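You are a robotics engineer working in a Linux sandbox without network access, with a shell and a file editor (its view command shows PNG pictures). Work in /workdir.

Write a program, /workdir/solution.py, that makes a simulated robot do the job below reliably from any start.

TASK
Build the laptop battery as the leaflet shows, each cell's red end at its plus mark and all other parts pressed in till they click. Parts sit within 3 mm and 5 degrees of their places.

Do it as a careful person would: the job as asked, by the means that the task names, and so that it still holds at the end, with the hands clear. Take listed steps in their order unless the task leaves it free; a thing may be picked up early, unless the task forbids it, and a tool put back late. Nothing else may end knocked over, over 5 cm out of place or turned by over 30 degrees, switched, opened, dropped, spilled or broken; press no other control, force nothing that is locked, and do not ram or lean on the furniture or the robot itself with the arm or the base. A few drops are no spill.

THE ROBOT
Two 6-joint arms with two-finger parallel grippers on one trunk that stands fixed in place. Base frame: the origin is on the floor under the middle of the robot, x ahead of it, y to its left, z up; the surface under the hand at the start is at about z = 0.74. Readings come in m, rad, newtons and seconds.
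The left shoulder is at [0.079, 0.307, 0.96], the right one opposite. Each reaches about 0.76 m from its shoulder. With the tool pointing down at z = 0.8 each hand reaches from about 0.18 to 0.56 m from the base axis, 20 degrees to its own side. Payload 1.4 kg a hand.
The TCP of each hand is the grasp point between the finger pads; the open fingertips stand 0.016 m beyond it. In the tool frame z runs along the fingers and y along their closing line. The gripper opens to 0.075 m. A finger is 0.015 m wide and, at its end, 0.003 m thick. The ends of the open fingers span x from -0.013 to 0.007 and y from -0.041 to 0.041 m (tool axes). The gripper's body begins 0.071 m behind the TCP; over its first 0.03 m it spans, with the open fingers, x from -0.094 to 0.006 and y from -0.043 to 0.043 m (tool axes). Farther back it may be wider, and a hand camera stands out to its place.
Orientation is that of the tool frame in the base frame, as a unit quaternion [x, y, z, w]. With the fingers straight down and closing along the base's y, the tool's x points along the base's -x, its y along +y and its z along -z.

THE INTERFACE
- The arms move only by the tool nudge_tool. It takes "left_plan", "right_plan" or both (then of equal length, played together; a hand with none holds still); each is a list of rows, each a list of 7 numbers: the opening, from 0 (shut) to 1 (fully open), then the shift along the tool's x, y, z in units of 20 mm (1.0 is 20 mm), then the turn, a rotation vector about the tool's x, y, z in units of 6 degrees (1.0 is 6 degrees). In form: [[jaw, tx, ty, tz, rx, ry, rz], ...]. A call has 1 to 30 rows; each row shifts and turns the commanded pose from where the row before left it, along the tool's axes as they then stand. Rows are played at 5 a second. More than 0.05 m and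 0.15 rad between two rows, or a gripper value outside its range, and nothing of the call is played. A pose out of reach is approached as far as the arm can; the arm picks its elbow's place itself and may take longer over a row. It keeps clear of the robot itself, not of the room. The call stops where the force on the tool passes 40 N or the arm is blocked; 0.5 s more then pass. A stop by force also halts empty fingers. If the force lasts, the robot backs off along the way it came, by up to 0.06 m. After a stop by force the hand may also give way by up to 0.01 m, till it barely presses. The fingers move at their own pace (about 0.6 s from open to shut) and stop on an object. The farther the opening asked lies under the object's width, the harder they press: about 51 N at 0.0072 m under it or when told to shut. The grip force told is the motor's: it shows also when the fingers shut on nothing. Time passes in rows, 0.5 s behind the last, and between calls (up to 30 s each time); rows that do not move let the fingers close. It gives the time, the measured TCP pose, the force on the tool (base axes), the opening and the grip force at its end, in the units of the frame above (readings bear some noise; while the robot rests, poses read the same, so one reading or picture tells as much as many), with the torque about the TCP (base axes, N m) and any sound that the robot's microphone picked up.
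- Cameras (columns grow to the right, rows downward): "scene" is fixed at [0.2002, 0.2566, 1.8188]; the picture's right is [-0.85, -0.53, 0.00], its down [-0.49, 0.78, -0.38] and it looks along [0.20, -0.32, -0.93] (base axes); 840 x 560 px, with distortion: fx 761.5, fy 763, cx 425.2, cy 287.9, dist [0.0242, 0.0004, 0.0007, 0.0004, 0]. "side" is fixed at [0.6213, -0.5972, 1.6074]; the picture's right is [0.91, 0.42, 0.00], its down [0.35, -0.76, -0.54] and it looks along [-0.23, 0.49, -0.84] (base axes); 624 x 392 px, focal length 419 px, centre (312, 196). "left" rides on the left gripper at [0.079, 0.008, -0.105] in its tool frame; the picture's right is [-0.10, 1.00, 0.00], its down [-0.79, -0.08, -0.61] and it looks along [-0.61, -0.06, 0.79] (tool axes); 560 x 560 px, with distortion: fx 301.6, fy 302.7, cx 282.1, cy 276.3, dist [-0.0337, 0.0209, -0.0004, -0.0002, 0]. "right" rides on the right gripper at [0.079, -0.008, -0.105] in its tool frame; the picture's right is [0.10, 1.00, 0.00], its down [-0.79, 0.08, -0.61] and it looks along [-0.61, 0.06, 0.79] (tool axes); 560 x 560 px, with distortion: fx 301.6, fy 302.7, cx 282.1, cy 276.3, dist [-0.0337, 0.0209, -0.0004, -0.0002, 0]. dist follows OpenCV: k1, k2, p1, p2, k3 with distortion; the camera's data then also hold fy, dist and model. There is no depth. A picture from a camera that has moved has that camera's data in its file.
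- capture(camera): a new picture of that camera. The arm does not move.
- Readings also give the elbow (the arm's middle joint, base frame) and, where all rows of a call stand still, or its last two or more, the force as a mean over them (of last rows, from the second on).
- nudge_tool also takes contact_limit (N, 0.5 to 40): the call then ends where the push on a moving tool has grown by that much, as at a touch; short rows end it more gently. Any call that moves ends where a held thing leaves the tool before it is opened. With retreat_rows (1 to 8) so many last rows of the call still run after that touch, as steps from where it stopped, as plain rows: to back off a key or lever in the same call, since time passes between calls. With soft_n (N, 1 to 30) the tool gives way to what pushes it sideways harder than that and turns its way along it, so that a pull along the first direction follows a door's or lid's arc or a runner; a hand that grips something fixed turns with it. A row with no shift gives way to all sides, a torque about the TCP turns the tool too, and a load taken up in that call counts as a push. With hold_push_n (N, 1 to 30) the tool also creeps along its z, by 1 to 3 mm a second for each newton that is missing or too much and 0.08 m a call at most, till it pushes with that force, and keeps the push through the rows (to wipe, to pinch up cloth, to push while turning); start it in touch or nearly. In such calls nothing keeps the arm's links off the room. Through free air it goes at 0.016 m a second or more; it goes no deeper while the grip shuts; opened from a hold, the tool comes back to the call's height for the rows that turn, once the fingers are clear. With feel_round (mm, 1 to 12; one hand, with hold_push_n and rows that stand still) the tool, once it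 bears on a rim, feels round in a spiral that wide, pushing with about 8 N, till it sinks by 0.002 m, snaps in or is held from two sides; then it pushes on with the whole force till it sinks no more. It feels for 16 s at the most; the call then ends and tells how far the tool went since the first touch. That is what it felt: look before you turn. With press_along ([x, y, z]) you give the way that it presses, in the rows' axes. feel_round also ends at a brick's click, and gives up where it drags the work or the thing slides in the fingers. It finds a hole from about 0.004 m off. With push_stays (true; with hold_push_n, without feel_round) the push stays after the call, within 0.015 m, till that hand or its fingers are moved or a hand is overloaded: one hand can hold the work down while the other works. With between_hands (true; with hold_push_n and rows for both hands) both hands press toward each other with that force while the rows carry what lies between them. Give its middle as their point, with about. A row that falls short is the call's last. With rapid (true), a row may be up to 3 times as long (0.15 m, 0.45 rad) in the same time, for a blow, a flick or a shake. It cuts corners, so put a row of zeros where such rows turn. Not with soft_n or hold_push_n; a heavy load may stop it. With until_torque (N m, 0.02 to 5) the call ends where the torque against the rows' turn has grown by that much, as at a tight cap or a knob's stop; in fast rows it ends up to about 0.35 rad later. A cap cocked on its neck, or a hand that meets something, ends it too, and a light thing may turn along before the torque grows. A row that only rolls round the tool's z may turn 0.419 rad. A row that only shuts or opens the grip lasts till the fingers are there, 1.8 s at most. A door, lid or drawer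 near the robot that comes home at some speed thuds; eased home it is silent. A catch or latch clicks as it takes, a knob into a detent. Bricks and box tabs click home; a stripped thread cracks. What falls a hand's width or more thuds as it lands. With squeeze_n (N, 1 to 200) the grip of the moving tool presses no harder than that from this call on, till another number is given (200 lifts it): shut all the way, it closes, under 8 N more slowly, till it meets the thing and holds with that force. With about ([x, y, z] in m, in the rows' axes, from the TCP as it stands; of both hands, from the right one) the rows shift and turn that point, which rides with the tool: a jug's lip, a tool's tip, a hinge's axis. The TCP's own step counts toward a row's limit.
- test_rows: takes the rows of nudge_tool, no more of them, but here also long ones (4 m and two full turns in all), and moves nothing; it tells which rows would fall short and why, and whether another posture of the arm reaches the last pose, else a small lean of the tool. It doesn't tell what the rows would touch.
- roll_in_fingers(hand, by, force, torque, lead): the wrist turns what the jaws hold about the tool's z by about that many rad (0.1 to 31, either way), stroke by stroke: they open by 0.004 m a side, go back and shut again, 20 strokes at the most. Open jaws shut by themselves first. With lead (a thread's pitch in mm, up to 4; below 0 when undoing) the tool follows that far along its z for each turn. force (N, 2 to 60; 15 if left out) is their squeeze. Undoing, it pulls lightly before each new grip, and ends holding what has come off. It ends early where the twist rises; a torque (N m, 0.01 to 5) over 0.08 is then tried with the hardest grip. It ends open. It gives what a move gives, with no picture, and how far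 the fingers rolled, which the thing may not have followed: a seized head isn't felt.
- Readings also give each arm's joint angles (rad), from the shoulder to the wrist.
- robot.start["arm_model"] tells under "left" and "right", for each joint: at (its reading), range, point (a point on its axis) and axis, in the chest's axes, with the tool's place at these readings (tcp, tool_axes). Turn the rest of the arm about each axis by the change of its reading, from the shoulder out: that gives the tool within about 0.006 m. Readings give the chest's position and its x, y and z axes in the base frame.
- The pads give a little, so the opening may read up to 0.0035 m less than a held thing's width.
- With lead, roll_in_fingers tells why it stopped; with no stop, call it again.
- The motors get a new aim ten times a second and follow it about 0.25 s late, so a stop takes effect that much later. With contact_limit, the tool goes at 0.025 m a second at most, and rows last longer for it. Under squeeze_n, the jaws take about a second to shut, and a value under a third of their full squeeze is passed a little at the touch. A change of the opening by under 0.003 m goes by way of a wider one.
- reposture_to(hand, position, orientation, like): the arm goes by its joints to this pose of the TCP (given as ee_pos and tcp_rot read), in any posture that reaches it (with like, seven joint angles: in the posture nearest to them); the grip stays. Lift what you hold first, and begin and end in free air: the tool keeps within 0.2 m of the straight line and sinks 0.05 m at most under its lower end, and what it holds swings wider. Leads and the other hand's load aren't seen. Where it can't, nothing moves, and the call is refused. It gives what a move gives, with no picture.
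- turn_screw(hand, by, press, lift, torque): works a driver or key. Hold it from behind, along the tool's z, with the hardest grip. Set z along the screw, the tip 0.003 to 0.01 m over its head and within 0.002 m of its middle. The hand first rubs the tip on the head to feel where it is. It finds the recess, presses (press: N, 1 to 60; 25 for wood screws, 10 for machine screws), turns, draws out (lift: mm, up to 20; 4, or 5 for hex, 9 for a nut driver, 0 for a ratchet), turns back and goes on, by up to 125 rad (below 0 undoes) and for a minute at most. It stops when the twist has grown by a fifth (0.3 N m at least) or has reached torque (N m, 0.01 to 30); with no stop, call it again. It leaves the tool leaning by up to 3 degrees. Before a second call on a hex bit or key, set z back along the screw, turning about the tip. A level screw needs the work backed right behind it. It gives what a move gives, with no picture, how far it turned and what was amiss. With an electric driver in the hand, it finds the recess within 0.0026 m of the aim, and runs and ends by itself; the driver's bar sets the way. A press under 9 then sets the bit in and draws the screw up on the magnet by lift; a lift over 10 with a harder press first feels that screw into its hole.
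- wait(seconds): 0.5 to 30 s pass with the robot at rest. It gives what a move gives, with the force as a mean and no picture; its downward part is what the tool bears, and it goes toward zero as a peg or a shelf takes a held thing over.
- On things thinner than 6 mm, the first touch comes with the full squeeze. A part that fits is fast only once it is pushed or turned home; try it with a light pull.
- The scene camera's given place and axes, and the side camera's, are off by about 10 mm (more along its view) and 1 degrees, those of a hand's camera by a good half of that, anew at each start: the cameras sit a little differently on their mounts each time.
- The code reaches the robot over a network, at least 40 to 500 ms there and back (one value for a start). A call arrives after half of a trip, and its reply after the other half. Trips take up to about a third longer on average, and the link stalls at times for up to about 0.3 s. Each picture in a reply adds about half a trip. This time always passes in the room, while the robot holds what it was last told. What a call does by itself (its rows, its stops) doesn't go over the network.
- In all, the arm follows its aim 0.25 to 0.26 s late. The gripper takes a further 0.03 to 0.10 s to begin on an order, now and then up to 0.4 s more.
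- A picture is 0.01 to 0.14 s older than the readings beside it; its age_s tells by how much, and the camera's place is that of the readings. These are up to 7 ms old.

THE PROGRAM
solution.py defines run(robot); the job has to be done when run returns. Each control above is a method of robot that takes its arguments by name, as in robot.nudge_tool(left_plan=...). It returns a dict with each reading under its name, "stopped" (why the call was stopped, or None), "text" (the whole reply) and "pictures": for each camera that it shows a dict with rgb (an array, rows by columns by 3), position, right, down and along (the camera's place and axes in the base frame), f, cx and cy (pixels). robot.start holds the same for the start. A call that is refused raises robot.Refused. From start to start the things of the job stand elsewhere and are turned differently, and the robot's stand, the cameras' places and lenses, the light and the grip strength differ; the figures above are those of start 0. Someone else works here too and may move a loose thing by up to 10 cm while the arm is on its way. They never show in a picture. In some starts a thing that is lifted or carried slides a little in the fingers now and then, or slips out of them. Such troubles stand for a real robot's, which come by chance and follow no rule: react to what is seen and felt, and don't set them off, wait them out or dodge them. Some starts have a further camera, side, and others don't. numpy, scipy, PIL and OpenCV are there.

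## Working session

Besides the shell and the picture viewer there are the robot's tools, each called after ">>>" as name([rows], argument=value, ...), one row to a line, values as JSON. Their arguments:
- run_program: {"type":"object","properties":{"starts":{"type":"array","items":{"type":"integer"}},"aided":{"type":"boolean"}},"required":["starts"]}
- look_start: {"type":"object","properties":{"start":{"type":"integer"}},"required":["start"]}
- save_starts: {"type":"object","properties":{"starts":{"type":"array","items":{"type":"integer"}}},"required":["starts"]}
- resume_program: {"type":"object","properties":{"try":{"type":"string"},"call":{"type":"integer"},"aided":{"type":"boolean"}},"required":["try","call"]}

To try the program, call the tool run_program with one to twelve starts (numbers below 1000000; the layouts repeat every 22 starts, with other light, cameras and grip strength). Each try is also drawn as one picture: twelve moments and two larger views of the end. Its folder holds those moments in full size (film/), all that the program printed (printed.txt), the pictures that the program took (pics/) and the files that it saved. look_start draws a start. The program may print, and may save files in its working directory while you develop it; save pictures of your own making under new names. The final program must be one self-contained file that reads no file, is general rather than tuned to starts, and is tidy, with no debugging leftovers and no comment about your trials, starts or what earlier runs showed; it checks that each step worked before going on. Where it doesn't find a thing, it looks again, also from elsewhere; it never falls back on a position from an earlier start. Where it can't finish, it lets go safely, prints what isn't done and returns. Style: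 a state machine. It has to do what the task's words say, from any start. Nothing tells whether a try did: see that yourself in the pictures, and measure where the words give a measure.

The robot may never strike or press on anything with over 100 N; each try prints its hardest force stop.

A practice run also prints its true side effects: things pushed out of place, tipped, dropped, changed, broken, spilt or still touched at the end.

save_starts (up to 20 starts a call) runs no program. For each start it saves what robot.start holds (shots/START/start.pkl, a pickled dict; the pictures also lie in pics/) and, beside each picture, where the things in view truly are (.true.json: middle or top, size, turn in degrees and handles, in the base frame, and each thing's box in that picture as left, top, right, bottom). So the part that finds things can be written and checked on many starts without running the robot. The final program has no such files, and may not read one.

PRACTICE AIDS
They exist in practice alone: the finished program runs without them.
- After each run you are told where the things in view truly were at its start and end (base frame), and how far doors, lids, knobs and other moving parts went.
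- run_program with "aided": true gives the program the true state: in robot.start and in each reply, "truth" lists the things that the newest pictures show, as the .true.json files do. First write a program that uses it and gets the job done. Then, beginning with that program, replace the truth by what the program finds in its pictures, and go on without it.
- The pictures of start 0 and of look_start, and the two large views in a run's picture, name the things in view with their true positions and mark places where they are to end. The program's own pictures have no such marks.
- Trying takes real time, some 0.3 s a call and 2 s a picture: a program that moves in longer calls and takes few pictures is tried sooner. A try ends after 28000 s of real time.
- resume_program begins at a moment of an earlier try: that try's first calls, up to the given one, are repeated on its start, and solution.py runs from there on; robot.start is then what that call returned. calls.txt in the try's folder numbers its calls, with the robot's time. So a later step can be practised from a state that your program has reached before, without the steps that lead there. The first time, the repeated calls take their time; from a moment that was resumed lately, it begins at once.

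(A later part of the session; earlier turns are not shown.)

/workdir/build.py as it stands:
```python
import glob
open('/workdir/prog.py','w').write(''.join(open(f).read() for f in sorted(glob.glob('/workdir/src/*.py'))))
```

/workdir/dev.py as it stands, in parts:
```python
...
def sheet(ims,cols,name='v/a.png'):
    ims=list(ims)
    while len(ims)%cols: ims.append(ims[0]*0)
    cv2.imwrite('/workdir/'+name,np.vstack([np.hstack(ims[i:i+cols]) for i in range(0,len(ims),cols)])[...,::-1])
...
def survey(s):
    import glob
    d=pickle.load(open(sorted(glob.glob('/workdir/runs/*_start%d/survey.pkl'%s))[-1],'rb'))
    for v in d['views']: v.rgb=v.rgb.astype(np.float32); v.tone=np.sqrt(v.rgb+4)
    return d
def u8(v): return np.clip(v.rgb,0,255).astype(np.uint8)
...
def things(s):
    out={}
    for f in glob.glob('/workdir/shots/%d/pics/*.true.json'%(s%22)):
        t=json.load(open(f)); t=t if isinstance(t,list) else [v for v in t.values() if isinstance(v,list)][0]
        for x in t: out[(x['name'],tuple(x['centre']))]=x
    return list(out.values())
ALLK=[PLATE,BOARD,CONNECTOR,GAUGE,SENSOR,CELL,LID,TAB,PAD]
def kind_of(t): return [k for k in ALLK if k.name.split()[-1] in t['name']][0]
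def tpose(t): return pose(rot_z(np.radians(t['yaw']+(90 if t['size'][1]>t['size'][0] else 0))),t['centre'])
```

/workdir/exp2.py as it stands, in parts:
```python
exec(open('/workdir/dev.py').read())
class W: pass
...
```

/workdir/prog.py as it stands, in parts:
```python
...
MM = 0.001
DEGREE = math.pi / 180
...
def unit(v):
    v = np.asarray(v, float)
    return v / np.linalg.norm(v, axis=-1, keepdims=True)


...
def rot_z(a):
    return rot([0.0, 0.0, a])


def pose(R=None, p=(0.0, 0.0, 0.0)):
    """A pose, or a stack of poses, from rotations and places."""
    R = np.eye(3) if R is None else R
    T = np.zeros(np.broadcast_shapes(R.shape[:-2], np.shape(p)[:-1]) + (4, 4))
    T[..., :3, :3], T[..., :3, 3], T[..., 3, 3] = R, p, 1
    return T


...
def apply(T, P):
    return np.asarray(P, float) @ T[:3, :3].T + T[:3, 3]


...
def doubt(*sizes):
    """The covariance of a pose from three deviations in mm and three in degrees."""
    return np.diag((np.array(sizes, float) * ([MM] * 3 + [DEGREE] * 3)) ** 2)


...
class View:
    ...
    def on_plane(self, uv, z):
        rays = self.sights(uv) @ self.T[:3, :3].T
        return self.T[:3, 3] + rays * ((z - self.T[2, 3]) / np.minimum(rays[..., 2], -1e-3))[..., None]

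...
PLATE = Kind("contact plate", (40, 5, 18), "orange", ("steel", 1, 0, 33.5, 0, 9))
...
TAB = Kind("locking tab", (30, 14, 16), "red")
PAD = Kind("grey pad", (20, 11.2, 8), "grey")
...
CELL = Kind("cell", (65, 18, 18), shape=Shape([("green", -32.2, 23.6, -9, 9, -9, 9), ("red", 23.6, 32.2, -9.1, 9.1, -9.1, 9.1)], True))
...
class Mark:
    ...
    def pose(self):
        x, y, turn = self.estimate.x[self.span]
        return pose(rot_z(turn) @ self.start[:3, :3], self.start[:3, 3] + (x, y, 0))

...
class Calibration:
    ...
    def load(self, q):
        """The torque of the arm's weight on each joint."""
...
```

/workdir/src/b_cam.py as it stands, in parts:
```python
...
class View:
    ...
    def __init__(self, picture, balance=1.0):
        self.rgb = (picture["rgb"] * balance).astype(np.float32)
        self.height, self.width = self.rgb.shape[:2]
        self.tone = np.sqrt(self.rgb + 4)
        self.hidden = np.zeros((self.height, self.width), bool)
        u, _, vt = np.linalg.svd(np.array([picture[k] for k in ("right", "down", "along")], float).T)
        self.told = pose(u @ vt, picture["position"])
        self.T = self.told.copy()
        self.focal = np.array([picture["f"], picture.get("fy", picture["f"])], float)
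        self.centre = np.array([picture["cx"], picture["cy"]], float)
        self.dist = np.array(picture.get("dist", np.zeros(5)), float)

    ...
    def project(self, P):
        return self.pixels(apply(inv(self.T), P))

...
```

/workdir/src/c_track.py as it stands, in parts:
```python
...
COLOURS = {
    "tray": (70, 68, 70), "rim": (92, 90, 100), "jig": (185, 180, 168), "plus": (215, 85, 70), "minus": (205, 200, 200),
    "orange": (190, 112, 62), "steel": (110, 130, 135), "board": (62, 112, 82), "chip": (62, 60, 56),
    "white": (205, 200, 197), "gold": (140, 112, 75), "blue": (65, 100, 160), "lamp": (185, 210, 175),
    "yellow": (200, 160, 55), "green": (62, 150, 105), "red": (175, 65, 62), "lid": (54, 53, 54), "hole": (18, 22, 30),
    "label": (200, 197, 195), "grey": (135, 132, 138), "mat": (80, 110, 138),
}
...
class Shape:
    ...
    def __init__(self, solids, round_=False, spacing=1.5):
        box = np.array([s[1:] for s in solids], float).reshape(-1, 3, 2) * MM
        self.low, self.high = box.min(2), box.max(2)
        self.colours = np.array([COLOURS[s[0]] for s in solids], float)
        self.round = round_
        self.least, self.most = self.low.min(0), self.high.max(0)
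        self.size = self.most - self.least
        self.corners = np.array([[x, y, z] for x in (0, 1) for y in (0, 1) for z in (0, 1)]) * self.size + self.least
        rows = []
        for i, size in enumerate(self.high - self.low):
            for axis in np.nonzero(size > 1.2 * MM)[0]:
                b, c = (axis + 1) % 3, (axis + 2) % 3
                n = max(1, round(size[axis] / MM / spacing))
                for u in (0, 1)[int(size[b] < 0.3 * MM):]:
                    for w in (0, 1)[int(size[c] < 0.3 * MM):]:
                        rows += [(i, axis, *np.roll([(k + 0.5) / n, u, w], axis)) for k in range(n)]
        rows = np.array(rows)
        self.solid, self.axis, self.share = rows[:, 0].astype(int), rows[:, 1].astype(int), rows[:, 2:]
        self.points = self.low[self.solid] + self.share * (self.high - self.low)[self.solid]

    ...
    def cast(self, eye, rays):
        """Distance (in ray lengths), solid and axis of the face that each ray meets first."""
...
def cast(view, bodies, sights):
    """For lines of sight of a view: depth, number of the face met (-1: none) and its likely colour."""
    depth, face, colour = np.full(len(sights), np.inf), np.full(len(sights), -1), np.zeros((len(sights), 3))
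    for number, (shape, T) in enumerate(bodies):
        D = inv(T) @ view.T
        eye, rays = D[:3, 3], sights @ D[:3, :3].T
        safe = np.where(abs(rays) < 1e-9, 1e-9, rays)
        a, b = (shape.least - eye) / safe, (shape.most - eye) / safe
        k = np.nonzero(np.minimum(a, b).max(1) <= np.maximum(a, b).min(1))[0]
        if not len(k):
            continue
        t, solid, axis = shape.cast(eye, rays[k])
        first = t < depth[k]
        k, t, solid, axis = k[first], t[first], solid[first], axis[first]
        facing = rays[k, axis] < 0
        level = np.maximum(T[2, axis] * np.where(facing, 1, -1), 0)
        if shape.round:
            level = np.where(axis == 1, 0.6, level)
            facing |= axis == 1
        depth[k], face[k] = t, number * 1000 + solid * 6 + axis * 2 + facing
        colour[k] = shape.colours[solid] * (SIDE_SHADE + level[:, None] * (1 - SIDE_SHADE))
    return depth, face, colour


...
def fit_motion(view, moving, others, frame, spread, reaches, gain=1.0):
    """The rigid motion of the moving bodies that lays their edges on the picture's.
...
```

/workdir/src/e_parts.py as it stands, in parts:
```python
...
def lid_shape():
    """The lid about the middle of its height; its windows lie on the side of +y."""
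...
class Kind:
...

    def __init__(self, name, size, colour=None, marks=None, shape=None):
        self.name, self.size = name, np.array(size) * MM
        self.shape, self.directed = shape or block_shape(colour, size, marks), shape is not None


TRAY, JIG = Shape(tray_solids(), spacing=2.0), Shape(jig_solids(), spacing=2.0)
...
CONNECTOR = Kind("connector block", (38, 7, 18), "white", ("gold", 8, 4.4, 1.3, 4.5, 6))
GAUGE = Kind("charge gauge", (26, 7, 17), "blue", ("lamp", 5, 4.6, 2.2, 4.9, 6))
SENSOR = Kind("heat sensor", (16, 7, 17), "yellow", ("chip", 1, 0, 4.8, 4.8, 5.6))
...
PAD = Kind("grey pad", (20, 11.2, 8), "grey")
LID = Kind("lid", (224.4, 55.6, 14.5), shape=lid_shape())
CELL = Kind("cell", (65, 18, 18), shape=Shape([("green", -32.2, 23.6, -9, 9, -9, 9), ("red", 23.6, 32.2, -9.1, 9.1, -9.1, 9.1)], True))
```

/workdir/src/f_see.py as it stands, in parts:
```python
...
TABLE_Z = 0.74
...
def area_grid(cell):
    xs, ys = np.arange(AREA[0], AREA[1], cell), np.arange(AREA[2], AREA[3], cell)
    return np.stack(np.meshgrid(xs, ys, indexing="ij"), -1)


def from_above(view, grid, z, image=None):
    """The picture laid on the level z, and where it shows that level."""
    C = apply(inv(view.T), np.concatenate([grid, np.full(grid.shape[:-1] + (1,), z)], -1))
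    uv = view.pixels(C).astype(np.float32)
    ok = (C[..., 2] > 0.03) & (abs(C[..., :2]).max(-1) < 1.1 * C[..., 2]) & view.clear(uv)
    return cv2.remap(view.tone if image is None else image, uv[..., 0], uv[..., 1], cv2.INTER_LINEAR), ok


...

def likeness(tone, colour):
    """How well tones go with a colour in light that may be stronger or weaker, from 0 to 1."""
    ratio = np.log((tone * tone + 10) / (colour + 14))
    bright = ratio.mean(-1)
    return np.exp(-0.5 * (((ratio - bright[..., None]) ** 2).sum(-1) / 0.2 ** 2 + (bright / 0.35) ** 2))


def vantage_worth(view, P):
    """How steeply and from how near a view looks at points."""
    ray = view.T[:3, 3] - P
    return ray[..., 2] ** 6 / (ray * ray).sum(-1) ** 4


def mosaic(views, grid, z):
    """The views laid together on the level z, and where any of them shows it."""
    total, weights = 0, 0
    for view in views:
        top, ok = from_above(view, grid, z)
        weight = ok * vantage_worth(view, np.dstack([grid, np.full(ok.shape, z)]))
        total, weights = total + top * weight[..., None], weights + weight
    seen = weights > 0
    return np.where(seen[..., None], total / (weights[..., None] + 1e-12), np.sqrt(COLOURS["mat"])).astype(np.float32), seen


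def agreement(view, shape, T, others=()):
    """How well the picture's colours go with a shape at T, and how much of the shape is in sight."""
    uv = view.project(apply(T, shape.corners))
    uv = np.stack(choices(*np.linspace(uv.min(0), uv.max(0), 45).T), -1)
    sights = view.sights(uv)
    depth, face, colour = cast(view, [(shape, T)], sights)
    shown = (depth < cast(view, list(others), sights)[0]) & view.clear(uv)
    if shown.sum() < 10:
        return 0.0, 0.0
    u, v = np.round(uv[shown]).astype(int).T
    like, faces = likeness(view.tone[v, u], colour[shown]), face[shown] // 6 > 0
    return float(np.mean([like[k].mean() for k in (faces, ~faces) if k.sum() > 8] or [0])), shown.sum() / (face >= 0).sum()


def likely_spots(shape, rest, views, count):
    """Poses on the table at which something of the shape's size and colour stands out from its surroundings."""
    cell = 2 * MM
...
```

```bash
cd /workdir; export OMP_NUM_THREADS=1; python - <<'E'
p='/workdir/src/f_see.py'; s=open(p).read()
i=s.index('def likeness(')
s=s[:i]+'''def likeness(tone, colour):
    """How well tones go with a colour in light that may be stronger or weaker, from 0 to 1."""
    ratio = np.log((tone * tone + 10) / (np.asarray(colour, np.float32) + 14))
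    bright = ratio.mean(-1)
    return np.exp(-0.5 * (((ratio - bright[..., None]) ** 2).sum(-1) / 0.2 ** 2 + (bright / 0.35) ** 2))


def standing_out(view):
    """How much each pixel differs from the ground round it, from 0 to 1."""
    if view.outstanding is None:
        small = cv2.resize(np.uint8(view.tone * 14), None, fx=0.25, fy=0.25, interpolation=cv2.INTER_AREA)
        ground = cv2.resize(cv2.medianBlur(small, 19), (view.width, view.height)) / np.float32(14)
        view.outstanding = np.clip(np.linalg.norm(view.tone - ground, axis=2) - 0.7, 0, 1)
    return view.outstanding


def vantage_worth(view, P):
    """How steeply and from how near a view looks at points."""
    ray = view.T[:3, 3] - P
    return ray[..., 2] ** 6 / (ray * ray).sum(-1) ** 4


def mosaic(views, images, grid, z):
    """Grey images of the views, laid together on the level z."""
    total, weights, P = 0, 1e-6, np.dstack([grid, np.full(grid.shape[:2], z)])
    for view, image in zip(views, images):
        top, ok = from_above(view, grid, z, image)
        weight = ok * vantage_worth(view, P)
        total, weights = total + top * weight, weights + weight
    return (total / weights).astype(np.float32)


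def agreement(view, shape, T, others=()):
    """How well a shape at T explains the colours in and round its outline, and how much of it is in sight."""
    uv = view.project(apply(T, shape.corners))
    low, high = uv.min(0) - 9, uv.max(0) + 9
    step = max(1.0, (high - low).max() / 90)
    uv = np.stack(np.meshgrid(*[np.arange(a, b, step) for a, b in zip(low, high)]), -1)
    sights = view.sights(uv.reshape(-1, 2))
    depth, face, colour = cast(view, [(shape, T)], sights)
    clear = view.clear(uv).ravel() & (depth <= cast(view, list(others), sights)[0])
    shown = clear & (face >= 0)
    away = step * cv2.distanceTransform(np.uint8(face < 0).reshape(uv.shape[:2]), cv2.DIST_L2, 3).ravel()
    around = clear & (away > 2.5) & (away < 9)
    if min(shown.sum(), around.sum()) < 10:
        return 0.0, 0.0
    tone = cv2.remap(view.tone, *uv.astype(np.float32).transpose(2, 0, 1), cv2.INTER_LINEAR).reshape(-1, 3)
    drawn = np.where((face >= 0)[:, None], np.sqrt(colour + 4), np.median(tone[around], 0)).astype(np.float32)
    drawn = cv2.GaussianBlur(drawn.reshape(*uv.shape[:2], 3), (0, 0), 0.9 / step).reshape(-1, 3)
    gain = np.clip((tone[shown] * drawn[shown]).sum() / (drawn[shown] ** 2).sum(), 0.82, 1.18)
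    miss = np.linalg.norm(tone[shown] - gain * drawn[shown], axis=1).mean()
    spread = np.linalg.norm(tone[around] - drawn[around], axis=1).mean()
    contrast = np.linalg.norm(tone[shown] - np.median(tone[around], 0), axis=1).mean()
    return float(contrast / (contrast + miss + 0.5 * spread + 0.3)) * math.exp(-0.5 * (miss / 2.5) ** 2), shown.sum() / (face >= 0).sum()


def likely_spots(shape, rest, views, count):
    """Poses on the table at which something of the shape's size and colours stands out."""
    length, width, height = abs(rest) @ shape.size
    cell = max(2 * MM, width / 12)
    grid, images = area_grid(cell), []
    for view in views:
        k, image = standing_out(view) > (0 if width < 0.03 else -1), np.zeros(view.tone.shape[:2], np.float32)
        image[k] = np.max([likeness(view.tone[k], colour) * weight for colour, weight in shape.palette], 0)
        images.append(image * standing_out(view) if width < 0.03 else image)
    top = mosaic(views, images, grid, TABLE_Z + height * (0.75 if shape.round else 1))
    span = np.arange(-round(0.6 * length / cell) - 6, round(0.6 * length / cell) + 7) * cell
    yaws, scores = np.arange(0, 180, 180 / max(12, length / 0.004)) * DEGREE, []
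    for yaw in yaws:
        beyond = (abs(np.stack(np.meshgrid(span, span, indexing="ij"), -1) @ rot_z(yaw)[:2, :2]) - (length / 2, width / 2)).max(2)
        inside, around = np.clip(0.5 - beyond / cell, 0, 1), (beyond > 3 * MM) & (beyond < 10 * MM)
        scores.append(cv2.filter2D(top, -1, inside / inside.sum() - 1.5 * around / around.sum()))
    scores, spots = np.array(scores).reshape(len(yaws), -1), []
    best, places = scores.max(0), grid.reshape(-1, 2)
    while len(spots) < count and best.max() > 0.05:
        k = best.argmax()
        R = rot_z(yaws[scores[:, k].argmax()])
        spots.append((best[k], pose(R @ rest, (*places[k], TABLE_Z + height / 2))))
        best[(abs((places - places[k]) @ R[:2, :2]) < (0.7 * length, 0.6 * width + 4 * MM)).all(1)] = 0
    return spots


def fit_part(view, kind, T, spread, reaches):
    """The part's pose in a picture, either way round, and how sure that is."""
    fits = []
    for U in (T, T @ pose(rot_z(math.pi)))[:1 + kind.directed]:
        M, share, _ = fit_motion(view, [(kind.shape, U)], [], pose(None, U[:3, 3]), spread, reaches)
        fits.append((share * agreement(view, kind.shape, M @ U)[0], M @ U, share, view))
    return max(fits, key=lambda fit: fit[0])


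def find_parts(kind, views, count, rest=np.eye(3)):
    """Where parts of a kind seem to lie, with how sure that is, the surest first."""
    found = []
    for promise, T in likely_spots(kind.shape, rest, views, count):
        showing = [(vantage_worth(view, T[:3, 3]) * view.clear(view.project(apply(T, kind.shape.points))).mean() ** 6, view)
                   for view in views]
        best = [view for worth, view in sorted(showing, key=lambda s: -s[0])[:3] if worth > 0.15]
        fits = [fit_part(view, kind, T, doubt(5, 5, 1, 1, 1, 8), [8, 4, 3, 2]) for view in best]
        if fits:
            found.append((np.mean(sorted(f[0] for f in fits)[-2:]), max(fits, key=lambda fit: fit[0])[1], promise, fits))
    return sorted(found, key=lambda f: -f[0])
'''
open(p,'w').write(s)
p='/workdir/src/b_cam.py'; s=open(p).read()
s=s.replace('''        self.hidden = np.zeros((self.height, self.width), bool)
''','''        self.hidden, self.outstanding = np.zeros((self.height, self.width), bool), None
''')
open(p,'w').write(s)
p='/workdir/src/c_track.py'; s=open(p).read()
s=s.replace('''        self.round = round_
''','''        self.palette = [(COLOURS[name], 0.6 if k else 1.0) for k, name in enumerate(dict.fromkeys(s[0] for s in solids))]
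        self.round = round_
''')
open(p,'w').write(s)
p='/workdir/dev.py'; s=open(p).read()
s=s.replace("v.tone=np.sqrt(v.rgb+4)\n","v.tone=np.sqrt(v.rgb+4); v.outstanding=None\n")
s+='''def crop(v,k,T,size=110,text=''):
    uv=v.project(apply(T,k.shape.corners)); c=uv.mean(0); r=max((uv.max(0)-uv.min(0)).max()*0.5+10,25); sc=size/2/r
    im=cv2.warpAffine(u8(v),np.array([[sc,0,size/2-sc*c[0]],[0,sc,size/2-sc*c[1]]]),(size,size),flags=cv2.INTER_CUBIC)
    for u in ((uv-c)*sc+size/2).astype(int): cv2.circle(im,tuple(map(int,u)),1,(255,0,255),-1)
    for th,col in ((3,(0,0,0)),(1,(255,255,0))): cv2.putText(im,text,(2,11),0,0.36,col,th)
    return im
'''
open(p,'w').write(s)
E
cat > t8.py <<'E'
exec(open('dev.py').read())
offs,_=pickle.load(open('cols.pkl','rb'))
N={PLATE:4,CELL:6,TAB:2,PAD:2}
for s in map(int,sys.argv[1:]):
    d=survey(s); th=things(s); print('start',s); ims=[]
    for k in ALLK:
        t0=time.time(); f=find_parts(k,d['views'],N.get(k,1)+5); tr=[(offs[s]@tpose(t))[:2,3] for t in th if kind_of(t) is k]
        print('  %-8s %.1fs'%(k.name[-8:],time.time()-t0),' '.join('%s%.2f/%.2f'%('*' if any(np.linalg.norm(T[:2,3]-p)<0.012 for p in tr) else '',sc,pr) for sc,T,pr,_ in f))
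        for sc,T,pr,fits in f[:N.get(k,1)+2]:
            b=max(fits,key=lambda f:f[0]); ims.append(crop(b[3],k,T,130,'%s %.2f %.2f'%(k.name[-5:],sc,b[2])))
    sheet(ims,10,'v/s%d.png'%s)
E
python t8.py 1 5 9 > a.txt & python t8.py 11 13 16 > b.txt; wait; cat a.txt b.txt
```

```text
start 1
  ct plate 1.7s *0.70/0.46 *0.64/0.38 *0.51/0.42 0.36/0.37 0.29/0.32 0.07/0.37 0.04/0.33 0.01/0.31 0.00/0.30
  on board 1.6s *0.45/0.34 0.44/0.21 0.42/0.22 0.25/0.27 0.17/0.35 0.09/0.46
  or block 1.3s *0.44/0.70 0.31/0.54 0.29/0.69 0.18/0.56 0.15/0.73 0.01/0.55
  ge gauge 1.1s 0.33/0.33 0.15/0.38 0.14/0.37 0.09/0.37 0.08/0.32 0.05/0.52
  t sensor 1.0s 0.23/0.41 0.15/0.32 0.13/0.34 0.09/0.34 0.04/0.39
  cell     2.0s *0.41/0.58 *0.39/0.56 *0.36/0.53 *0.35/0.56 *0.27/0.56 *0.25/0.55 0.21/0.38 0.12/0.26 0.09/0.17 0.02/0.18 0.02/0.20
  lid      2.4s *0.54/0.33 0.08/0.15 0.00/0.20 0.00/0.18 0.00/0.11 0.00/0.22
  king tab 1.1s 0.80/0.78 *0.73/0.70 0.06/0.27 0.04/0.26 0.02/0.27 0.02/0.23 0.01/0.23
  grey pad 0.9s 0.66/0.74 0.43/0.54 0.41/0.54 0.38/0.58 0.26/0.59 0.16/0.54 0.04/0.58
start 5
  ct plate 1.6s *0.70/0.47 *0.67/0.31 *0.45/0.40 0.42/0.32 0.18/0.31 0.05/0.33 0.03/0.35 0.01/0.31 0.01/0.31
  on board 1.6s *0.52/0.48 0.46/0.29 0.32/0.26 0.09/0.32 0.09/0.36 0.02/0.25
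  or block 1.5s *0.50/0.74 0.21/0.56 0.18/0.58 0.17/0.57 0.14/0.54 0.09/0.53
  ge gauge 1.2s 0.21/0.40 0.14/0.36 0.14/0.38 0.10/0.41 0.09/0.41 0.05/0.54
  t sensor 1.1s *0.58/0.35 0.18/0.31 0.13/0.32 0.05/0.31 0.02/0.32 0.01/0.38
  cell     2.1s *0.62/0.66 *0.41/0.55 *0.40/0.55 *0.39/0.57 *0.36/0.61 *0.34/0.55 0.14/0.45 0.09/0.20 0.08/0.31 0.03/0.46 0.02/0.18
  lid      2.9s *0.68/0.49 0.01/0.15 0.01/0.23 0.01/0.12 0.01/0.16 0.00/0.26
  king tab 1.2s 0.72/0.70 *0.67/0.80 0.05/0.27 0.05/0.28 0.04/0.28 0.03/0.27 0.02/0.30
  grey pad 1.0s 0.66/0.78 0.56/0.70 0.39/0.55 0.31/0.55 0.18/0.59 0.18/0.61 0.08/0.57
start 9
  ct plate 1.5s *0.64/0.46 *0.51/0.44 *0.50/0.38 0.07/0.39 0.02/0.31 0.02/0.32 0.01/0.38 0.01/0.34 0.01/0.32
  on board 1.5s *0.46/0.39 0.41/0.26 0.36/0.29 0.14/0.25 0.09/0.35 0.08/0.35
  or block 1.6s *0.60/0.75 0.29/0.57 0.21/0.63 0.19/0.58 0.17/0.52 0.13/0.54
  ge gauge 1.2s 0.18/0.41 0.14/0.41 0.14/0.42 0.12/0.37 0.08/0.58 0.00/0.37
  t sensor 1.2s 0.19/0.32 0.15/0.34 0.10/0.32 0.10/0.31 0.03/0.35 0.01/0.30
  cell     1.9s *0.41/0.57 *0.40/0.57 *0.35/0.50 *0.33/0.55 *0.31/0.45 *0.24/0.52 0.13/0.41 0.08/0.30 0.05/0.42 0.01/0.22 0.01/0.21
  lid      2.7s *0.65/0.48 0.05/0.25 0.01/0.17 0.01/0.20 0.01/0.21 0.00/0.23
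  king tab 1.1s *0.78/0.70 0.70/0.53 0.18/0.27 0.04/0.26 0.03/0.28 0.03/0.25 0.01/0.24
  grey pad 1.0s 0.61/0.71 0.42/0.51 0.41/0.53 0.25/0.57 0.22/0.67 0.21/0.55 0.09/0.56
start 11
  ct plate 1.8s *0.67/0.59 *0.57/0.50 *0.54/0.51 *0.43/0.36 0.42/0.30 0.28/0.30 0.15/0.34 0.06/0.35 0.00/0.29
  on board 1.4s 0.46/0.28 *0.40/0.38 0.15/0.43 0.14/0.29 0.09/0.23 0.04/0.26
  or block 1.4s 0.33/0.50 0.26/0.51 0.25/0.54 0.20/0.50 0.12/0.51 0.11/0.55
  ge gauge 1.2s 0.24/0.36 0.15/0.38 0.11/0.35 0.09/0.33 0.07/0.33 0.05/0.46
  t sensor 1.1s *0.59/0.31 0.14/0.34 0.14/0.35 0.06/0.32 0.03/0.36 0.01/0.34
  cell     2.0s *0.48/0.63 *0.48/0.61 *0.41/0.59 *0.39/0.59 *0.35/0.58 *0.34/0.58 0.23/0.45 0.13/0.34 0.03/0.39 0.02/0.24 0.01/0.27
  lid      2.7s *0.61/0.39 0.05/0.15 0.01/0.21 0.01/0.15 0.01/0.20 0.00/0.17
  king tab 1.2s *0.75/0.74 0.68/0.82 0.15/0.39 0.04/0.33 0.03/0.32 0.02/0.29 0.01/0.29
  grey pad 1.0s 0.61/0.71 0.33/0.61 0.30/0.56 0.25/0.67 0.20/0.72 0.17/0.64 0.03/0.54
start 13
  ct plate 1.7s *0.66/0.49 *0.64/0.58 *0.60/0.37 *0.36/0.45 0.27/0.36 0.19/0.33 0.01/0.32 0.01/0.32 0.01/0.30
  on board 1.4s *0.71/0.59 0.45/0.30 0.14/0.29 0.14/0.41 0.12/0.26
  or block 1.4s *0.58/0.76 0.26/0.62 0.23/0.52 0.20/0.52 0.19/0.53 0.02/0.53
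  ge gauge 1.3s 0.29/0.32 0.20/0.32 0.17/0.34 0.14/0.36 0.08/0.32 0.04/0.43
  t sensor 1.3s *0.51/0.35 0.15/0.32 0.13/0.32 0.13/0.32 0.11/0.33 0.06/0.41
  cell     2.0s *0.44/0.63 *0.40/0.55 *0.39/0.57 *0.37/0.51 *0.36/0.53 *0.34/0.55 0.22/0.46 0.14/0.35 0.05/0.20 0.02/0.20 0.02/0.21
  lid      2.3s *0.66/0.46 0.02/0.14 0.01/0.22 0.00/0.21 0.00/0.13
  king tab 1.1s 0.73/0.82 *0.72/0.81 0.06/0.28 0.04/0.26 0.03/0.27 0.01/0.25
  grey pad 1.0s 0.50/0.53 0.47/0.58 0.46/0.60 0.40/0.62 0.21/0.67 0.10/0.60 0.05/0.58
start 16
  ct plate 1.6s *0.70/0.53 *0.65/0.54 *0.65/0.54 *0.60/0.33 0.04/0.32 0.03/0.31 0.01/0.31 0.01/0.37 0.01/0.30
  on board 1.5s 0.48/0.34 *0.37/0.45 0.26/0.22 0.24/0.27 0.13/0.46 0.13/0.31
  or block 1.5s *0.61/0.75 0.29/0.56 0.20/0.61 0.17/0.55 0.12/0.57 0.11/0.55
  ge gauge 1.3s 0.31/0.38 0.29/0.43 0.12/0.38 0.10/0.33 0.06/0.38 0.05/0.33
  t sensor 1.2s *0.53/0.37 0.13/0.32 0.10/0.32 0.07/0.34 0.05/0.46 0.05/0.34
  cell     2.1s *0.44/0.55 *0.43/0.54 *0.37/0.57 *0.36/0.57 *0.22/0.44 0.14/0.34 *0.13/0.50 0.11/0.43 0.08/0.20 0.03/0.18 0.03/0.18
  lid      2.6s *0.68/0.52 0.01/0.24 0.01/0.22 0.01/0.16 0.01/0.17
  king tab 1.2s *0.76/0.78 0.72/0.71 0.06/0.30 0.04/0.27 0.03/0.29 0.02/0.30 0.02/0.27
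  grey pad 1.1s 0.63/0.75 0.45/0.55 0.31/0.57 0.29/0.55 0.24/0.54 0.07/0.58 0.05/0.58
```

View /workdir/v/s11.png

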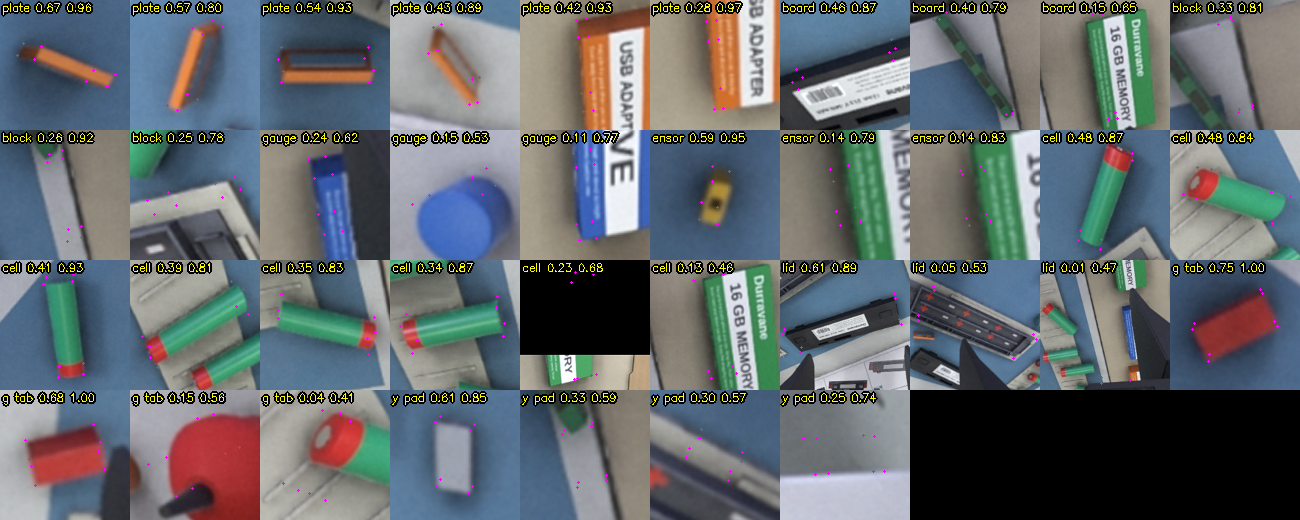

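View /workdir/v/s9.png

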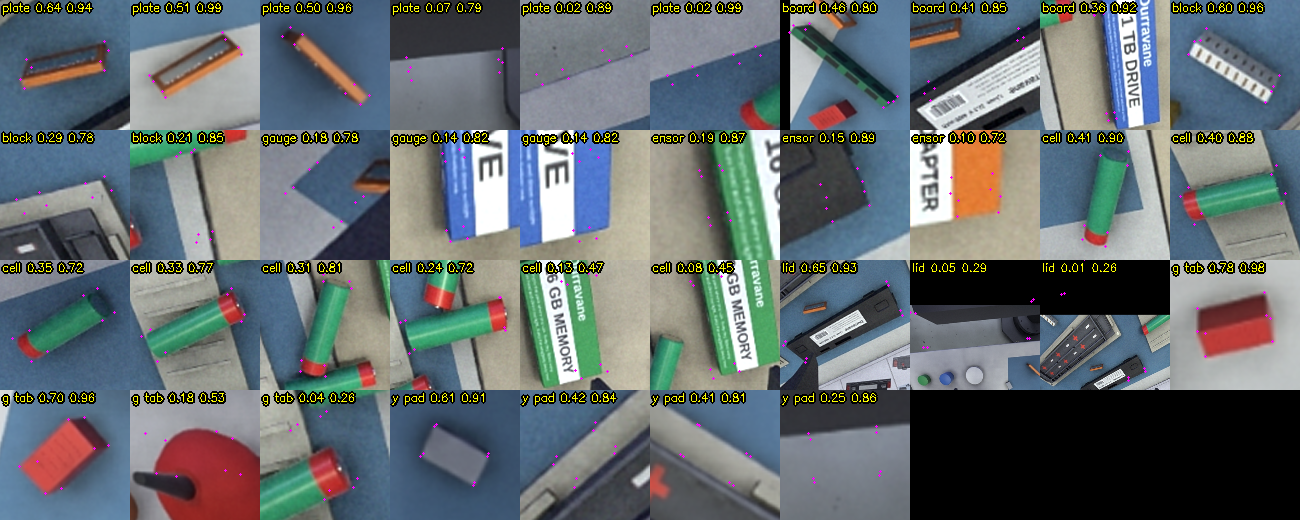

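```bash
cd /workdir; export OMP_NUM_THREADS=1; python - <<'E'
p='/workdir/src/f_see.py'; s=open(p).read()
a=s.index('def agreement('); b=s.index('def fit_part(')
s=s[:a]+'''def agreement(view, shape, T, others=()):
    """How well a shape at T explains the colours inside its outline, and whether they end there on all sides."""
    uv = view.project(apply(T, shape.corners))
    low, high = uv.min(0) - 9, uv.max(0) + 9
    step = max(1.0, (high - low).max() / 110)
    uv = np.stack(np.meshgrid(*[np.arange(a, b, step) for a, b in zip(low, high)]), -1)
    sights = view.sights(uv.reshape(-1, 2))
    depth, face, colour = cast(view, [(shape, T)], sights)
    clear = view.clear(uv).ravel() & (depth <= cast(view, list(others), sights)[0])
    shown = clear & (face >= 0)
    away = step * cv2.distanceTransform(np.uint8(face < 0).reshape(uv.shape[:2]), cv2.DIST_L2, 3).ravel()
    around = clear & (away > 3) & (away < 9)
    if min(shown.sum(), around.sum()) < 10:
        return 0.0
    tone = cv2.remap(view.tone, *uv.astype(np.float32).transpose(2, 0, 1), cv2.INTER_LINEAR).reshape(-1, 3)
    ground = np.median(tone[around], 0)
    drawn = np.where((face >= 0)[:, None], np.sqrt(colour + 4), ground).astype(np.float32)
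    drawn = cv2.GaussianBlur(drawn.reshape(*uv.shape[:2], 3), (0, 0), 0.9 / step).reshape(-1, 3)[shown]
    miss = tone[shown] - drawn * np.clip((tone[shown] * drawn).sum() / (drawn ** 2).sum(), 0.85, 1.15)
    miss = np.linalg.norm(miss - 0.5 * miss.mean(1, keepdims=True), axis=1).mean()
    main = shown & (face < 6) & (colour.sum(1) > 0.8 * colour[shown & (face < 6)].sum(1).max(initial=0))
    differs = np.minimum(np.linalg.norm(tone[around] - np.median(tone[main if main.any() else shown], 0), axis=1) / 1.5, 1)
    local = apply(inv(T), view.on_plane(uv.reshape(-1, 2)[around], T[2, 3])) / shape.size
    sector = np.where(abs(local[:, 0]) > 0.5, np.sign(local[:, 0]), 2 * np.sign(local[:, 1:].sum(1)))
    closed = min([differs[sector == k].mean() for k in (-2, -1, 1, 2) if (sector == k).sum() > 3], default=0)
    return float(closed * math.exp(-0.5 * (miss / 1.4) ** 2))


def likely_spots(kind, rest, views, count):
    """Poses on the table at which something of the kind's size and colours stands out."""
    length, width, height = abs(rest) @ kind.shape.size
    cell = max(2 * MM, width / 12)
    grid, images = area_grid(cell), []
    for view in views:
        image = standing_out(view).copy() if width < 0.03 else np.ones(view.tone.shape[:2], np.float32)
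        k = image > 0
        image[k] *= np.max([likeness(view.tone[k], colour) for colour in kind.telltales], 0)
        images.append(image)
    top = mosaic(views, images, grid, TABLE_Z + height * (0.75 if kind.shape.round else 1))
    span = np.arange(-round(0.6 * length / cell) - 7, round(0.6 * length / cell) + 8) * cell
    yaws, scores = np.arange(0, 180, 180 / max(12, length / 0.004)) * DEGREE, []
    for yaw in yaws:
        local = np.stack(np.meshgrid(span, span, indexing="ij"), -1) @ rot_z(yaw)[:2, :2]
        beyond = abs(local) - (length / 2, width / 2)
        masks = [np.clip(0.5 - beyond.max(2) / cell, 0, 1)]
        masks += [(abs(beyond[..., k] - 8 * MM) < 4 * MM) & (beyond[..., 1 - k] < MM) & (s * local[..., k] > 0)
                  for k in (0, 1) for s in (-1, 1)]
        inside, *sides = (cv2.filter2D(top, -1, mask / mask.sum()) for mask in masks)
        scores.append(inside - 0.6 * np.max(sides, 0) - 0.6 * np.mean(sides, 0))
    scores, spots = np.array(scores).reshape(len(yaws), -1), []
    best, places = scores.max(0), grid.reshape(-1, 2)
    while len(spots) < count and best.max() > 0.03:
        k = best.argmax()
        R = rot_z(yaws[scores[:, k].argmax()])
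        spots.append((best[k], pose(R @ rest, (*places[k], TABLE_Z + height / 2))))
        best[(abs((places - places[k]) @ R[:2, :2]) < (0.7 * length, 0.6 * width + 4 * MM)).all(1)] = 0
    return spots


'''+s[b:]
s=s.replace("agreement(view, kind.shape, M @ U)[0]","agreement(view, kind.shape, M @ U)").replace("likely_spots(kind.shape, rest","likely_spots(kind, rest")
open(p,'w').write(s)
p='/workdir/src/c_track.py'; s=open(p).read()
s=s.replace('''        self.palette = [(COLOURS[name], 0.6 if k else 1.0) for k, name in enumerate(dict.fromkeys(s[0] for s in solids))]
''','')
s=s.replace('''            level = np.where(axis == 1, 0.6, level)
''','''            normal = unit((eye + t[:, None] * rays[k]) * [0, 1, 1] + 1e-9)
            level = np.where(axis == 1, np.sqrt(np.maximum(normal @ T[2, :3], 0)), level)
''')
s=s.replace('"green": (62, 150, 105), "red": (175, 65, 62)','"green": (64, 160, 116), "red": (180, 64, 60)').replace('"orange": (190, 112, 62), "steel": (110, 130, 135), "board": (62, 112, 82), "chip": (62, 60, 56)','"orange": (205, 124, 68), "steel": (120, 140, 145), "board": (64, 120, 90), "chip": (62, 62, 58)')
s=s.replace('"white": (205, 200, 197)','"white": (225, 224, 222)').replace('"lamp": (185, 210, 175)','"lamp": (185, 215, 195)').replace('"yellow": (200, 160, 55)','"yellow": (198, 165, 62)').replace('"label": (200, 197, 195)','"label": (212, 214, 215)')
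open(p,'w').write(s)
p='/workdir/src/e_parts.py'; s=open(p).read()
s=s.replace('''shape is not None
''','''shape is not None
        self.telltales = [self.shape.colours[0]] + ([COLOURS[also]] if also else [])
''').replace("marks=None, shape=None):\n        self.name","marks=None, shape=None, also=None):\n        self.name")
s=s.replace('("lamp", 5, 4.6, 2.2, 4.9, 6))','("lamp", 5, 4.6, 2.2, 4.9, 6), also="navy")').replace("shape=lid_shape())","shape=lid_shape())")
open(p,'w').write(s)
p='/workdir/src/c_track.py'; s=open(p).read()
s=s.replace('"mat": (80, 110, 138),','"mat": (80, 110, 138), "navy": (22, 46, 98),')
open(p,'w').write(s)
E
sed -i 's/N.get(k,1)+5/N.get(k,1)+6/' t8.py
python t8.py 1 5 9 > a.txt & python t8.py 11 13 16 > b.txt; wait; cat a.txt b.txt | cut -c1-110
```

```text
start 1
  ct plate 2.4s *0.90/0.52 *0.90/0.57 *0.74/0.50 *0.66/0.53 0.51/0.54 0.32/0.54 0.08/0.32 0.05/0.29 0.04/0.32 
  on board 2.3s *0.63/0.24 0.31/0.47 0.29/0.70 0.08/0.29 0.04/0.22 0.03/0.22 0.00/0.19
  or block 2.0s *0.64/0.69 0.43/0.46 0.41/0.56 0.26/0.63 0.21/0.55 0.04/0.50 0.04/0.55
  ge gauge 1.7s 0.37/0.42 0.23/0.49 0.17/0.43 0.14/0.39 0.07/0.40 0.07/0.54 0.03/0.53
  t sensor 1.5s *0.81/0.39 0.22/0.19 0.09/0.27 0.06/0.22 0.06/0.21 0.05/0.26 0.02/0.19
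  cell     2.8s *0.78/0.59 *0.64/0.57 *0.57/0.54 *0.52/0.55 *0.45/0.53 *0.38/0.53 0.12/0.16 0.08/0.22 0.06/0.2
  lid      3.2s *0.78/0.43 0.06/0.24 0.03/0.21 0.02/0.20 0.02/0.19 0.01/0.20 0.00/0.18
  king tab 1.7s 0.95/0.75 *0.84/0.62 0.15/0.23 0.03/0.27 0.02/0.26 0.02/0.26 0.01/0.23 0.00/0.24
  grey pad 1.5s 0.85/0.75 0.53/0.53 0.38/0.52 0.32/0.53 0.31/0.55 0.22/0.60 0.18/0.54 0.16/0.58
start 5
  ct plate 2.1s *0.92/0.62 *0.85/0.50 *0.82/0.56 *0.68/0.67 0.26/0.30 0.14/0.50 0.12/0.30 0.07/0.44 0.04/0.35 
  on board 2.1s *0.79/0.44 0.17/0.52 0.14/0.26 0.13/0.44 0.01/0.32 0.01/0.25 0.01/0.25
  or block 1.8s *0.70/0.71 0.21/0.55 0.19/0.43 0.10/0.53 0.10/0.45 0.08/0.46 0.05/0.45
  ge gauge 1.7s 0.12/0.60 0.10/0.49 0.10/0.54 0.09/0.54 0.08/0.49 0.07/0.51 0.03/0.51
  t sensor 1.6s *0.85/0.40 0.22/0.29 0.20/0.23 0.14/0.25 0.11/0.25 0.11/0.25 0.07/0.25
  cell     3.0s *0.73/0.63 *0.67/0.55 *0.64/0.66 0.58/0.54 *0.56/0.55 *0.48/0.55 0.14/0.18 0.12/0.18 0.10/0.26
  lid      2.7s *0.87/0.40 0.13/0.22 0.05/0.18 0.02/0.20 0.02/0.20 0.01/0.25 0.00/0.21
  king tab 1.7s *0.88/0.78 0.87/0.63 0.03/0.26 0.03/0.27 0.02/0.28 0.01/0.27 0.00/0.30 0.00/0.21
  grey pad 1.5s 0.88/0.78 0.79/0.69 0.45/0.66 0.39/0.59 0.26/0.55 0.21/0.56 0.19/0.61 0.18/0.64
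start 9
  ct plate 2.3s *0.84/0.59 *0.75/0.47 *0.73/0.62 *0.66/0.45 0.30/0.47 0.15/0.45 0.04/0.41 0.04/0.31 0.04/0.41 
  on board 2.0s *0.78/0.38 0.26/0.53 0.12/0.40 0.07/0.30 0.04/0.20 0.01/0.31 0.00/0.20
  or block 1.7s *0.80/0.74 0.28/0.46 0.24/0.51 0.14/0.46 0.11/0.52 0.02/0.49 0.02/0.48
  ge gauge 1.6s 0.17/0.48 0.09/0.52 0.08/0.49 0.08/0.42 0.06/0.47 0.02/0.55 0.02/0.48
  t sensor 1.5s *0.76/0.35 0.10/0.25 0.10/0.24 0.06/0.28 0.06/0.32 0.02/0.25 0.02/0.24
  cell     2.6s *0.80/0.60 0.60/0.51 *0.52/0.57 *0.48/0.54 *0.47/0.47 *0.41/0.57 0.15/0.17 0.10/0.23 0.08/0.23
  lid      2.6s *0.86/0.37 0.01/0.22 0.01/0.22 0.01/0.19 0.01/0.16 0.00/0.17 0.00/0.22
  king tab 1.5s *0.91/0.75 0.82/0.48 0.14/0.26 0.09/0.32 0.02/0.26 0.02/0.26 0.01/0.28 0.01/0.26
  grey pad 1.4s 0.86/0.71 0.51/0.53 0.46/0.57 0.36/0.56 0.25/0.53 0.23/0.65 0.05/0.62 0.04/0.59
start 11
  ct plate 2.4s *0.86/0.66 *0.76/0.58 *0.73/0.63 *0.65/0.60 0.54/0.50 0.37/0.51 0.26/0.41 0.12/0.30 0.10/0.38 
  on board 2.3s *0.70/0.29 0.21/0.67 0.18/0.39 0.17/0.28 0.13/0.24 0.11/0.25 0.03/0.25
  or block 1.7s *0.77/0.48 0.16/0.45 0.15/0.46 0.09/0.56 0.08/0.48 0.05/0.46 0.05/0.45
  ge gauge 1.8s 0.24/0.56 0.12/0.40 0.11/0.52 0.09/0.51 0.08/0.49 0.02/0.50 0.01/0.52
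  t sensor 1.5s *0.77/0.41 0.09/0.23 0.08/0.21 0.08/0.21 0.07/0.26 0.07/0.23 0.06/0.26
  cell     2.8s *0.77/0.59 *0.74/0.57 *0.69/0.58 *0.62/0.58 *0.36/0.60 0.32/0.62 0.14/0.20 0.12/0.21 0.07/0.24
  lid      2.8s *0.84/0.41 0.04/0.21 0.02/0.21 0.02/0.31 0.02/0.20 0.01/0.22 0.01/0.19
  king tab 1.7s *0.94/0.71 0.93/0.83 0.17/0.36 0.04/0.34 0.01/0.29 0.01/0.32 0.01/0.28 0.01/0.29
  grey pad 1.5s 0.81/0.72 0.41/0.59 0.41/0.58 0.39/0.82 0.27/0.58 0.27/0.72 0.20/0.56 0.02/0.68
start 13
  ct plate 2.2s *0.87/0.57 *0.81/0.64 *0.80/0.54 *0.49/0.60 0.34/0.52 0.29/0.34 0.12/0.40 0.09/0.32 0.07/0.48 
  on board 2.2s *0.94/0.45 0.29/0.57 0.19/0.35 0.09/0.21 0.08/0.25 0.04/0.24 0.03/0.22
  or block 1.8s *0.80/0.75 0.13/0.48 0.12/0.52 0.11/0.55 0.10/0.52 0.10/0.46 0.04/0.54
  ge gauge 1.8s 0.18/0.50 0.17/0.37 0.13/0.51 0.13/0.49 0.12/0.48 0.11/0.50 0.01/0.47
  t sensor 1.5s *0.77/0.43 0.20/0.23 0.14/0.22 0.11/0.26 0.09/0.22 0.09/0.27 0.08/0.34
  cell     2.9s *0.71/0.62 *0.68/0.52 *0.59/0.50 *0.56/0.56 *0.53/0.58 *0.31/0.56 0.14/0.19 0.12/0.26 0.03/0.1
  lid      2.5s *0.88/0.43 0.04/0.21 0.04/0.19 0.02/0.18 0.01/0.22 0.00/0.27
  king tab 1.6s 0.94/0.83 *0.92/0.77 0.06/0.29 0.02/0.27 0.01/0.26 0.00/0.25 0.00/0.25
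  grey pad 1.4s 0.63/0.56 0.48/0.56 0.42/0.74 0.41/0.64 0.24/0.71 0.21/0.58 0.20/0.56 0.06/0.60
start 16
  ct plate 2.2s *0.91/0.53 *0.87/0.58 *0.86/0.65 *0.82/0.56 0.10/0.43 0.08/0.22 0.06/0.21 0.05/0.41 0.02/0.21 
  on board 2.5s *0.71/0.38 0.24/0.69 0.15/0.26 0.07/0.23 0.07/0.26 0.06/0.45 0.04/0.19
  or block 1.7s *0.85/0.73 0.30/0.43 0.29/0.43 0.20/0.52 0.14/0.51 0.14/0.52 0.11/0.43
  ge gauge 1.6s 0.29/0.49 0.19/0.49 0.13/0.47 0.10/0.50 0.08/0.47 0.08/0.41 0.02/0.52
  t sensor 1.5s *0.75/0.45 0.17/0.19 0.13/0.19 0.12/0.22 0.09/0.24 0.09/0.22 0.08/0.25
  cell     3.0s *0.68/0.56 *0.68/0.57 *0.61/0.55 *0.55/0.55 *0.35/0.52 *0.33/0.50 0.12/0.16 0.09/0.20 0.09/0.2
  lid      2.8s *0.87/0.40 0.05/0.20 0.04/0.25 0.03/0.22 0.03/0.22 0.01/0.26 0.01/0.19
  king tab 1.6s 0.90/0.73 *0.89/0.71 0.07/0.26 0.03/0.29 0.02/0.27 0.01/0.30 0.01/0.28 0.00/0.27
  grey pad 1.5s 0.86/0.77 0.49/0.57 0.33/0.60 0.27/0.59 0.19/0.58 0.18/0.59 0.17/0.69 0.05/0.57
```

```bash
cd /workdir; export OMP_NUM_THREADS=1; python - <<'E'
p='/workdir/src/f_see.py'; s=open(p).read()
s=s.replace('''def likeness(tone, colour):''','''def likeness(tone, colour, leeway=0.2):''').replace(".sum(-1) / 0.2 ** 2 +",".sum(-1) / leeway ** 2 +")
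s=s.replace('''        view.outstanding = np.clip(np.linalg.norm(view.tone - ground, axis=2) - 0.7, 0, 1)
''','''        on_mat = np.minimum(2 * likeness(cv2.blur(view.tone, (3, 3)), COLOURS["mat"], 0.07), 1)
        view.outstanding = np.clip(np.linalg.norm(view.tone - ground, axis=2) - 0.7, 0, 1) * (1 - on_mat)
''')
open(p,'w').write(s)
E
python t8.py 1 5 9 > a.txt & python t8.py 11 13 16 > b.txt; wait; cat a.txt b.txt | grep -E "gauge|pad"| cut -c1-110; python - <<'E'
import cv2,numpy as np
ims=[cv2.imread('/workdir/v/s%d.png'%s) for s in (1,5,9,11,13,16)]
def tile(im,i): return im[i//10*130:i//10*130+130,i%10*130:i%10*130+130]
cv2.imwrite('/workdir/v/a.png',np.vstack([np.hstack([tile(im,i) for i in (4,12,13,21,22,23,33,34,35,36)]) for im in ims]))
E
```

```text
  ge gauge 1.6s 0.37/0.40 0.23/0.48 0.07/0.41 0.07/0.41 0.07/0.38 0.07/0.54 0.03/0.52
  grey pad 1.3s 0.85/0.80 0.32/0.53 0.28/0.57 0.23/0.58 0.22/0.61 0.18/0.54 0.16/0.59 0.05/0.56
  ge gauge 1.7s 0.12/0.59 0.10/0.53 0.10/0.50 0.09/0.55 0.09/0.47 0.07/0.49 0.03/0.51
  grey pad 1.4s 0.88/0.80 0.79/0.73 0.45/0.66 0.39/0.58 0.26/0.58 0.21/0.56 0.19/0.61 0.18/0.64
  ge gauge 2.0s 0.18/0.49 0.17/0.48 0.17/0.50 0.15/0.57 0.08/0.40 0.08/0.35 0.02/0.55
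  grey pad 1.4s 0.86/0.72 0.51/0.56 0.46/0.57 0.36/0.56 0.24/0.53 0.23/0.65 0.05/0.61 0.04/0.59
  ge gauge 1.8s *0.80/0.49 0.24/0.57 0.11/0.51 0.09/0.48 0.09/0.48 0.02/0.50 0.01/0.53
  grey pad 1.4s 0.81/0.77 0.41/0.58 0.39/0.82 0.29/0.65 0.27/0.58 0.27/0.72 0.26/0.58 0.02/0.68
  ge gauge 1.9s *0.59/0.41 0.18/0.50 0.16/0.44 0.15/0.48 0.13/0.50 0.11/0.47 0.08/0.35
  grey pad 1.5s 0.63/0.58 0.44/0.66 0.42/0.74 0.24/0.71 0.21/0.58 0.20/0.56 0.19/0.60 0.06/0.60
  ge gauge 1.8s 0.29/0.49 0.19/0.49 0.13/0.45 0.11/0.43 0.10/0.51 0.08/0.47 0.04/0.41
  grey pad 1.5s 0.86/0.80 0.49/0.57 0.27/0.64 0.27/0.60 0.19/0.58 0.18/0.59 0.17/0.69 0.05/0.57
```

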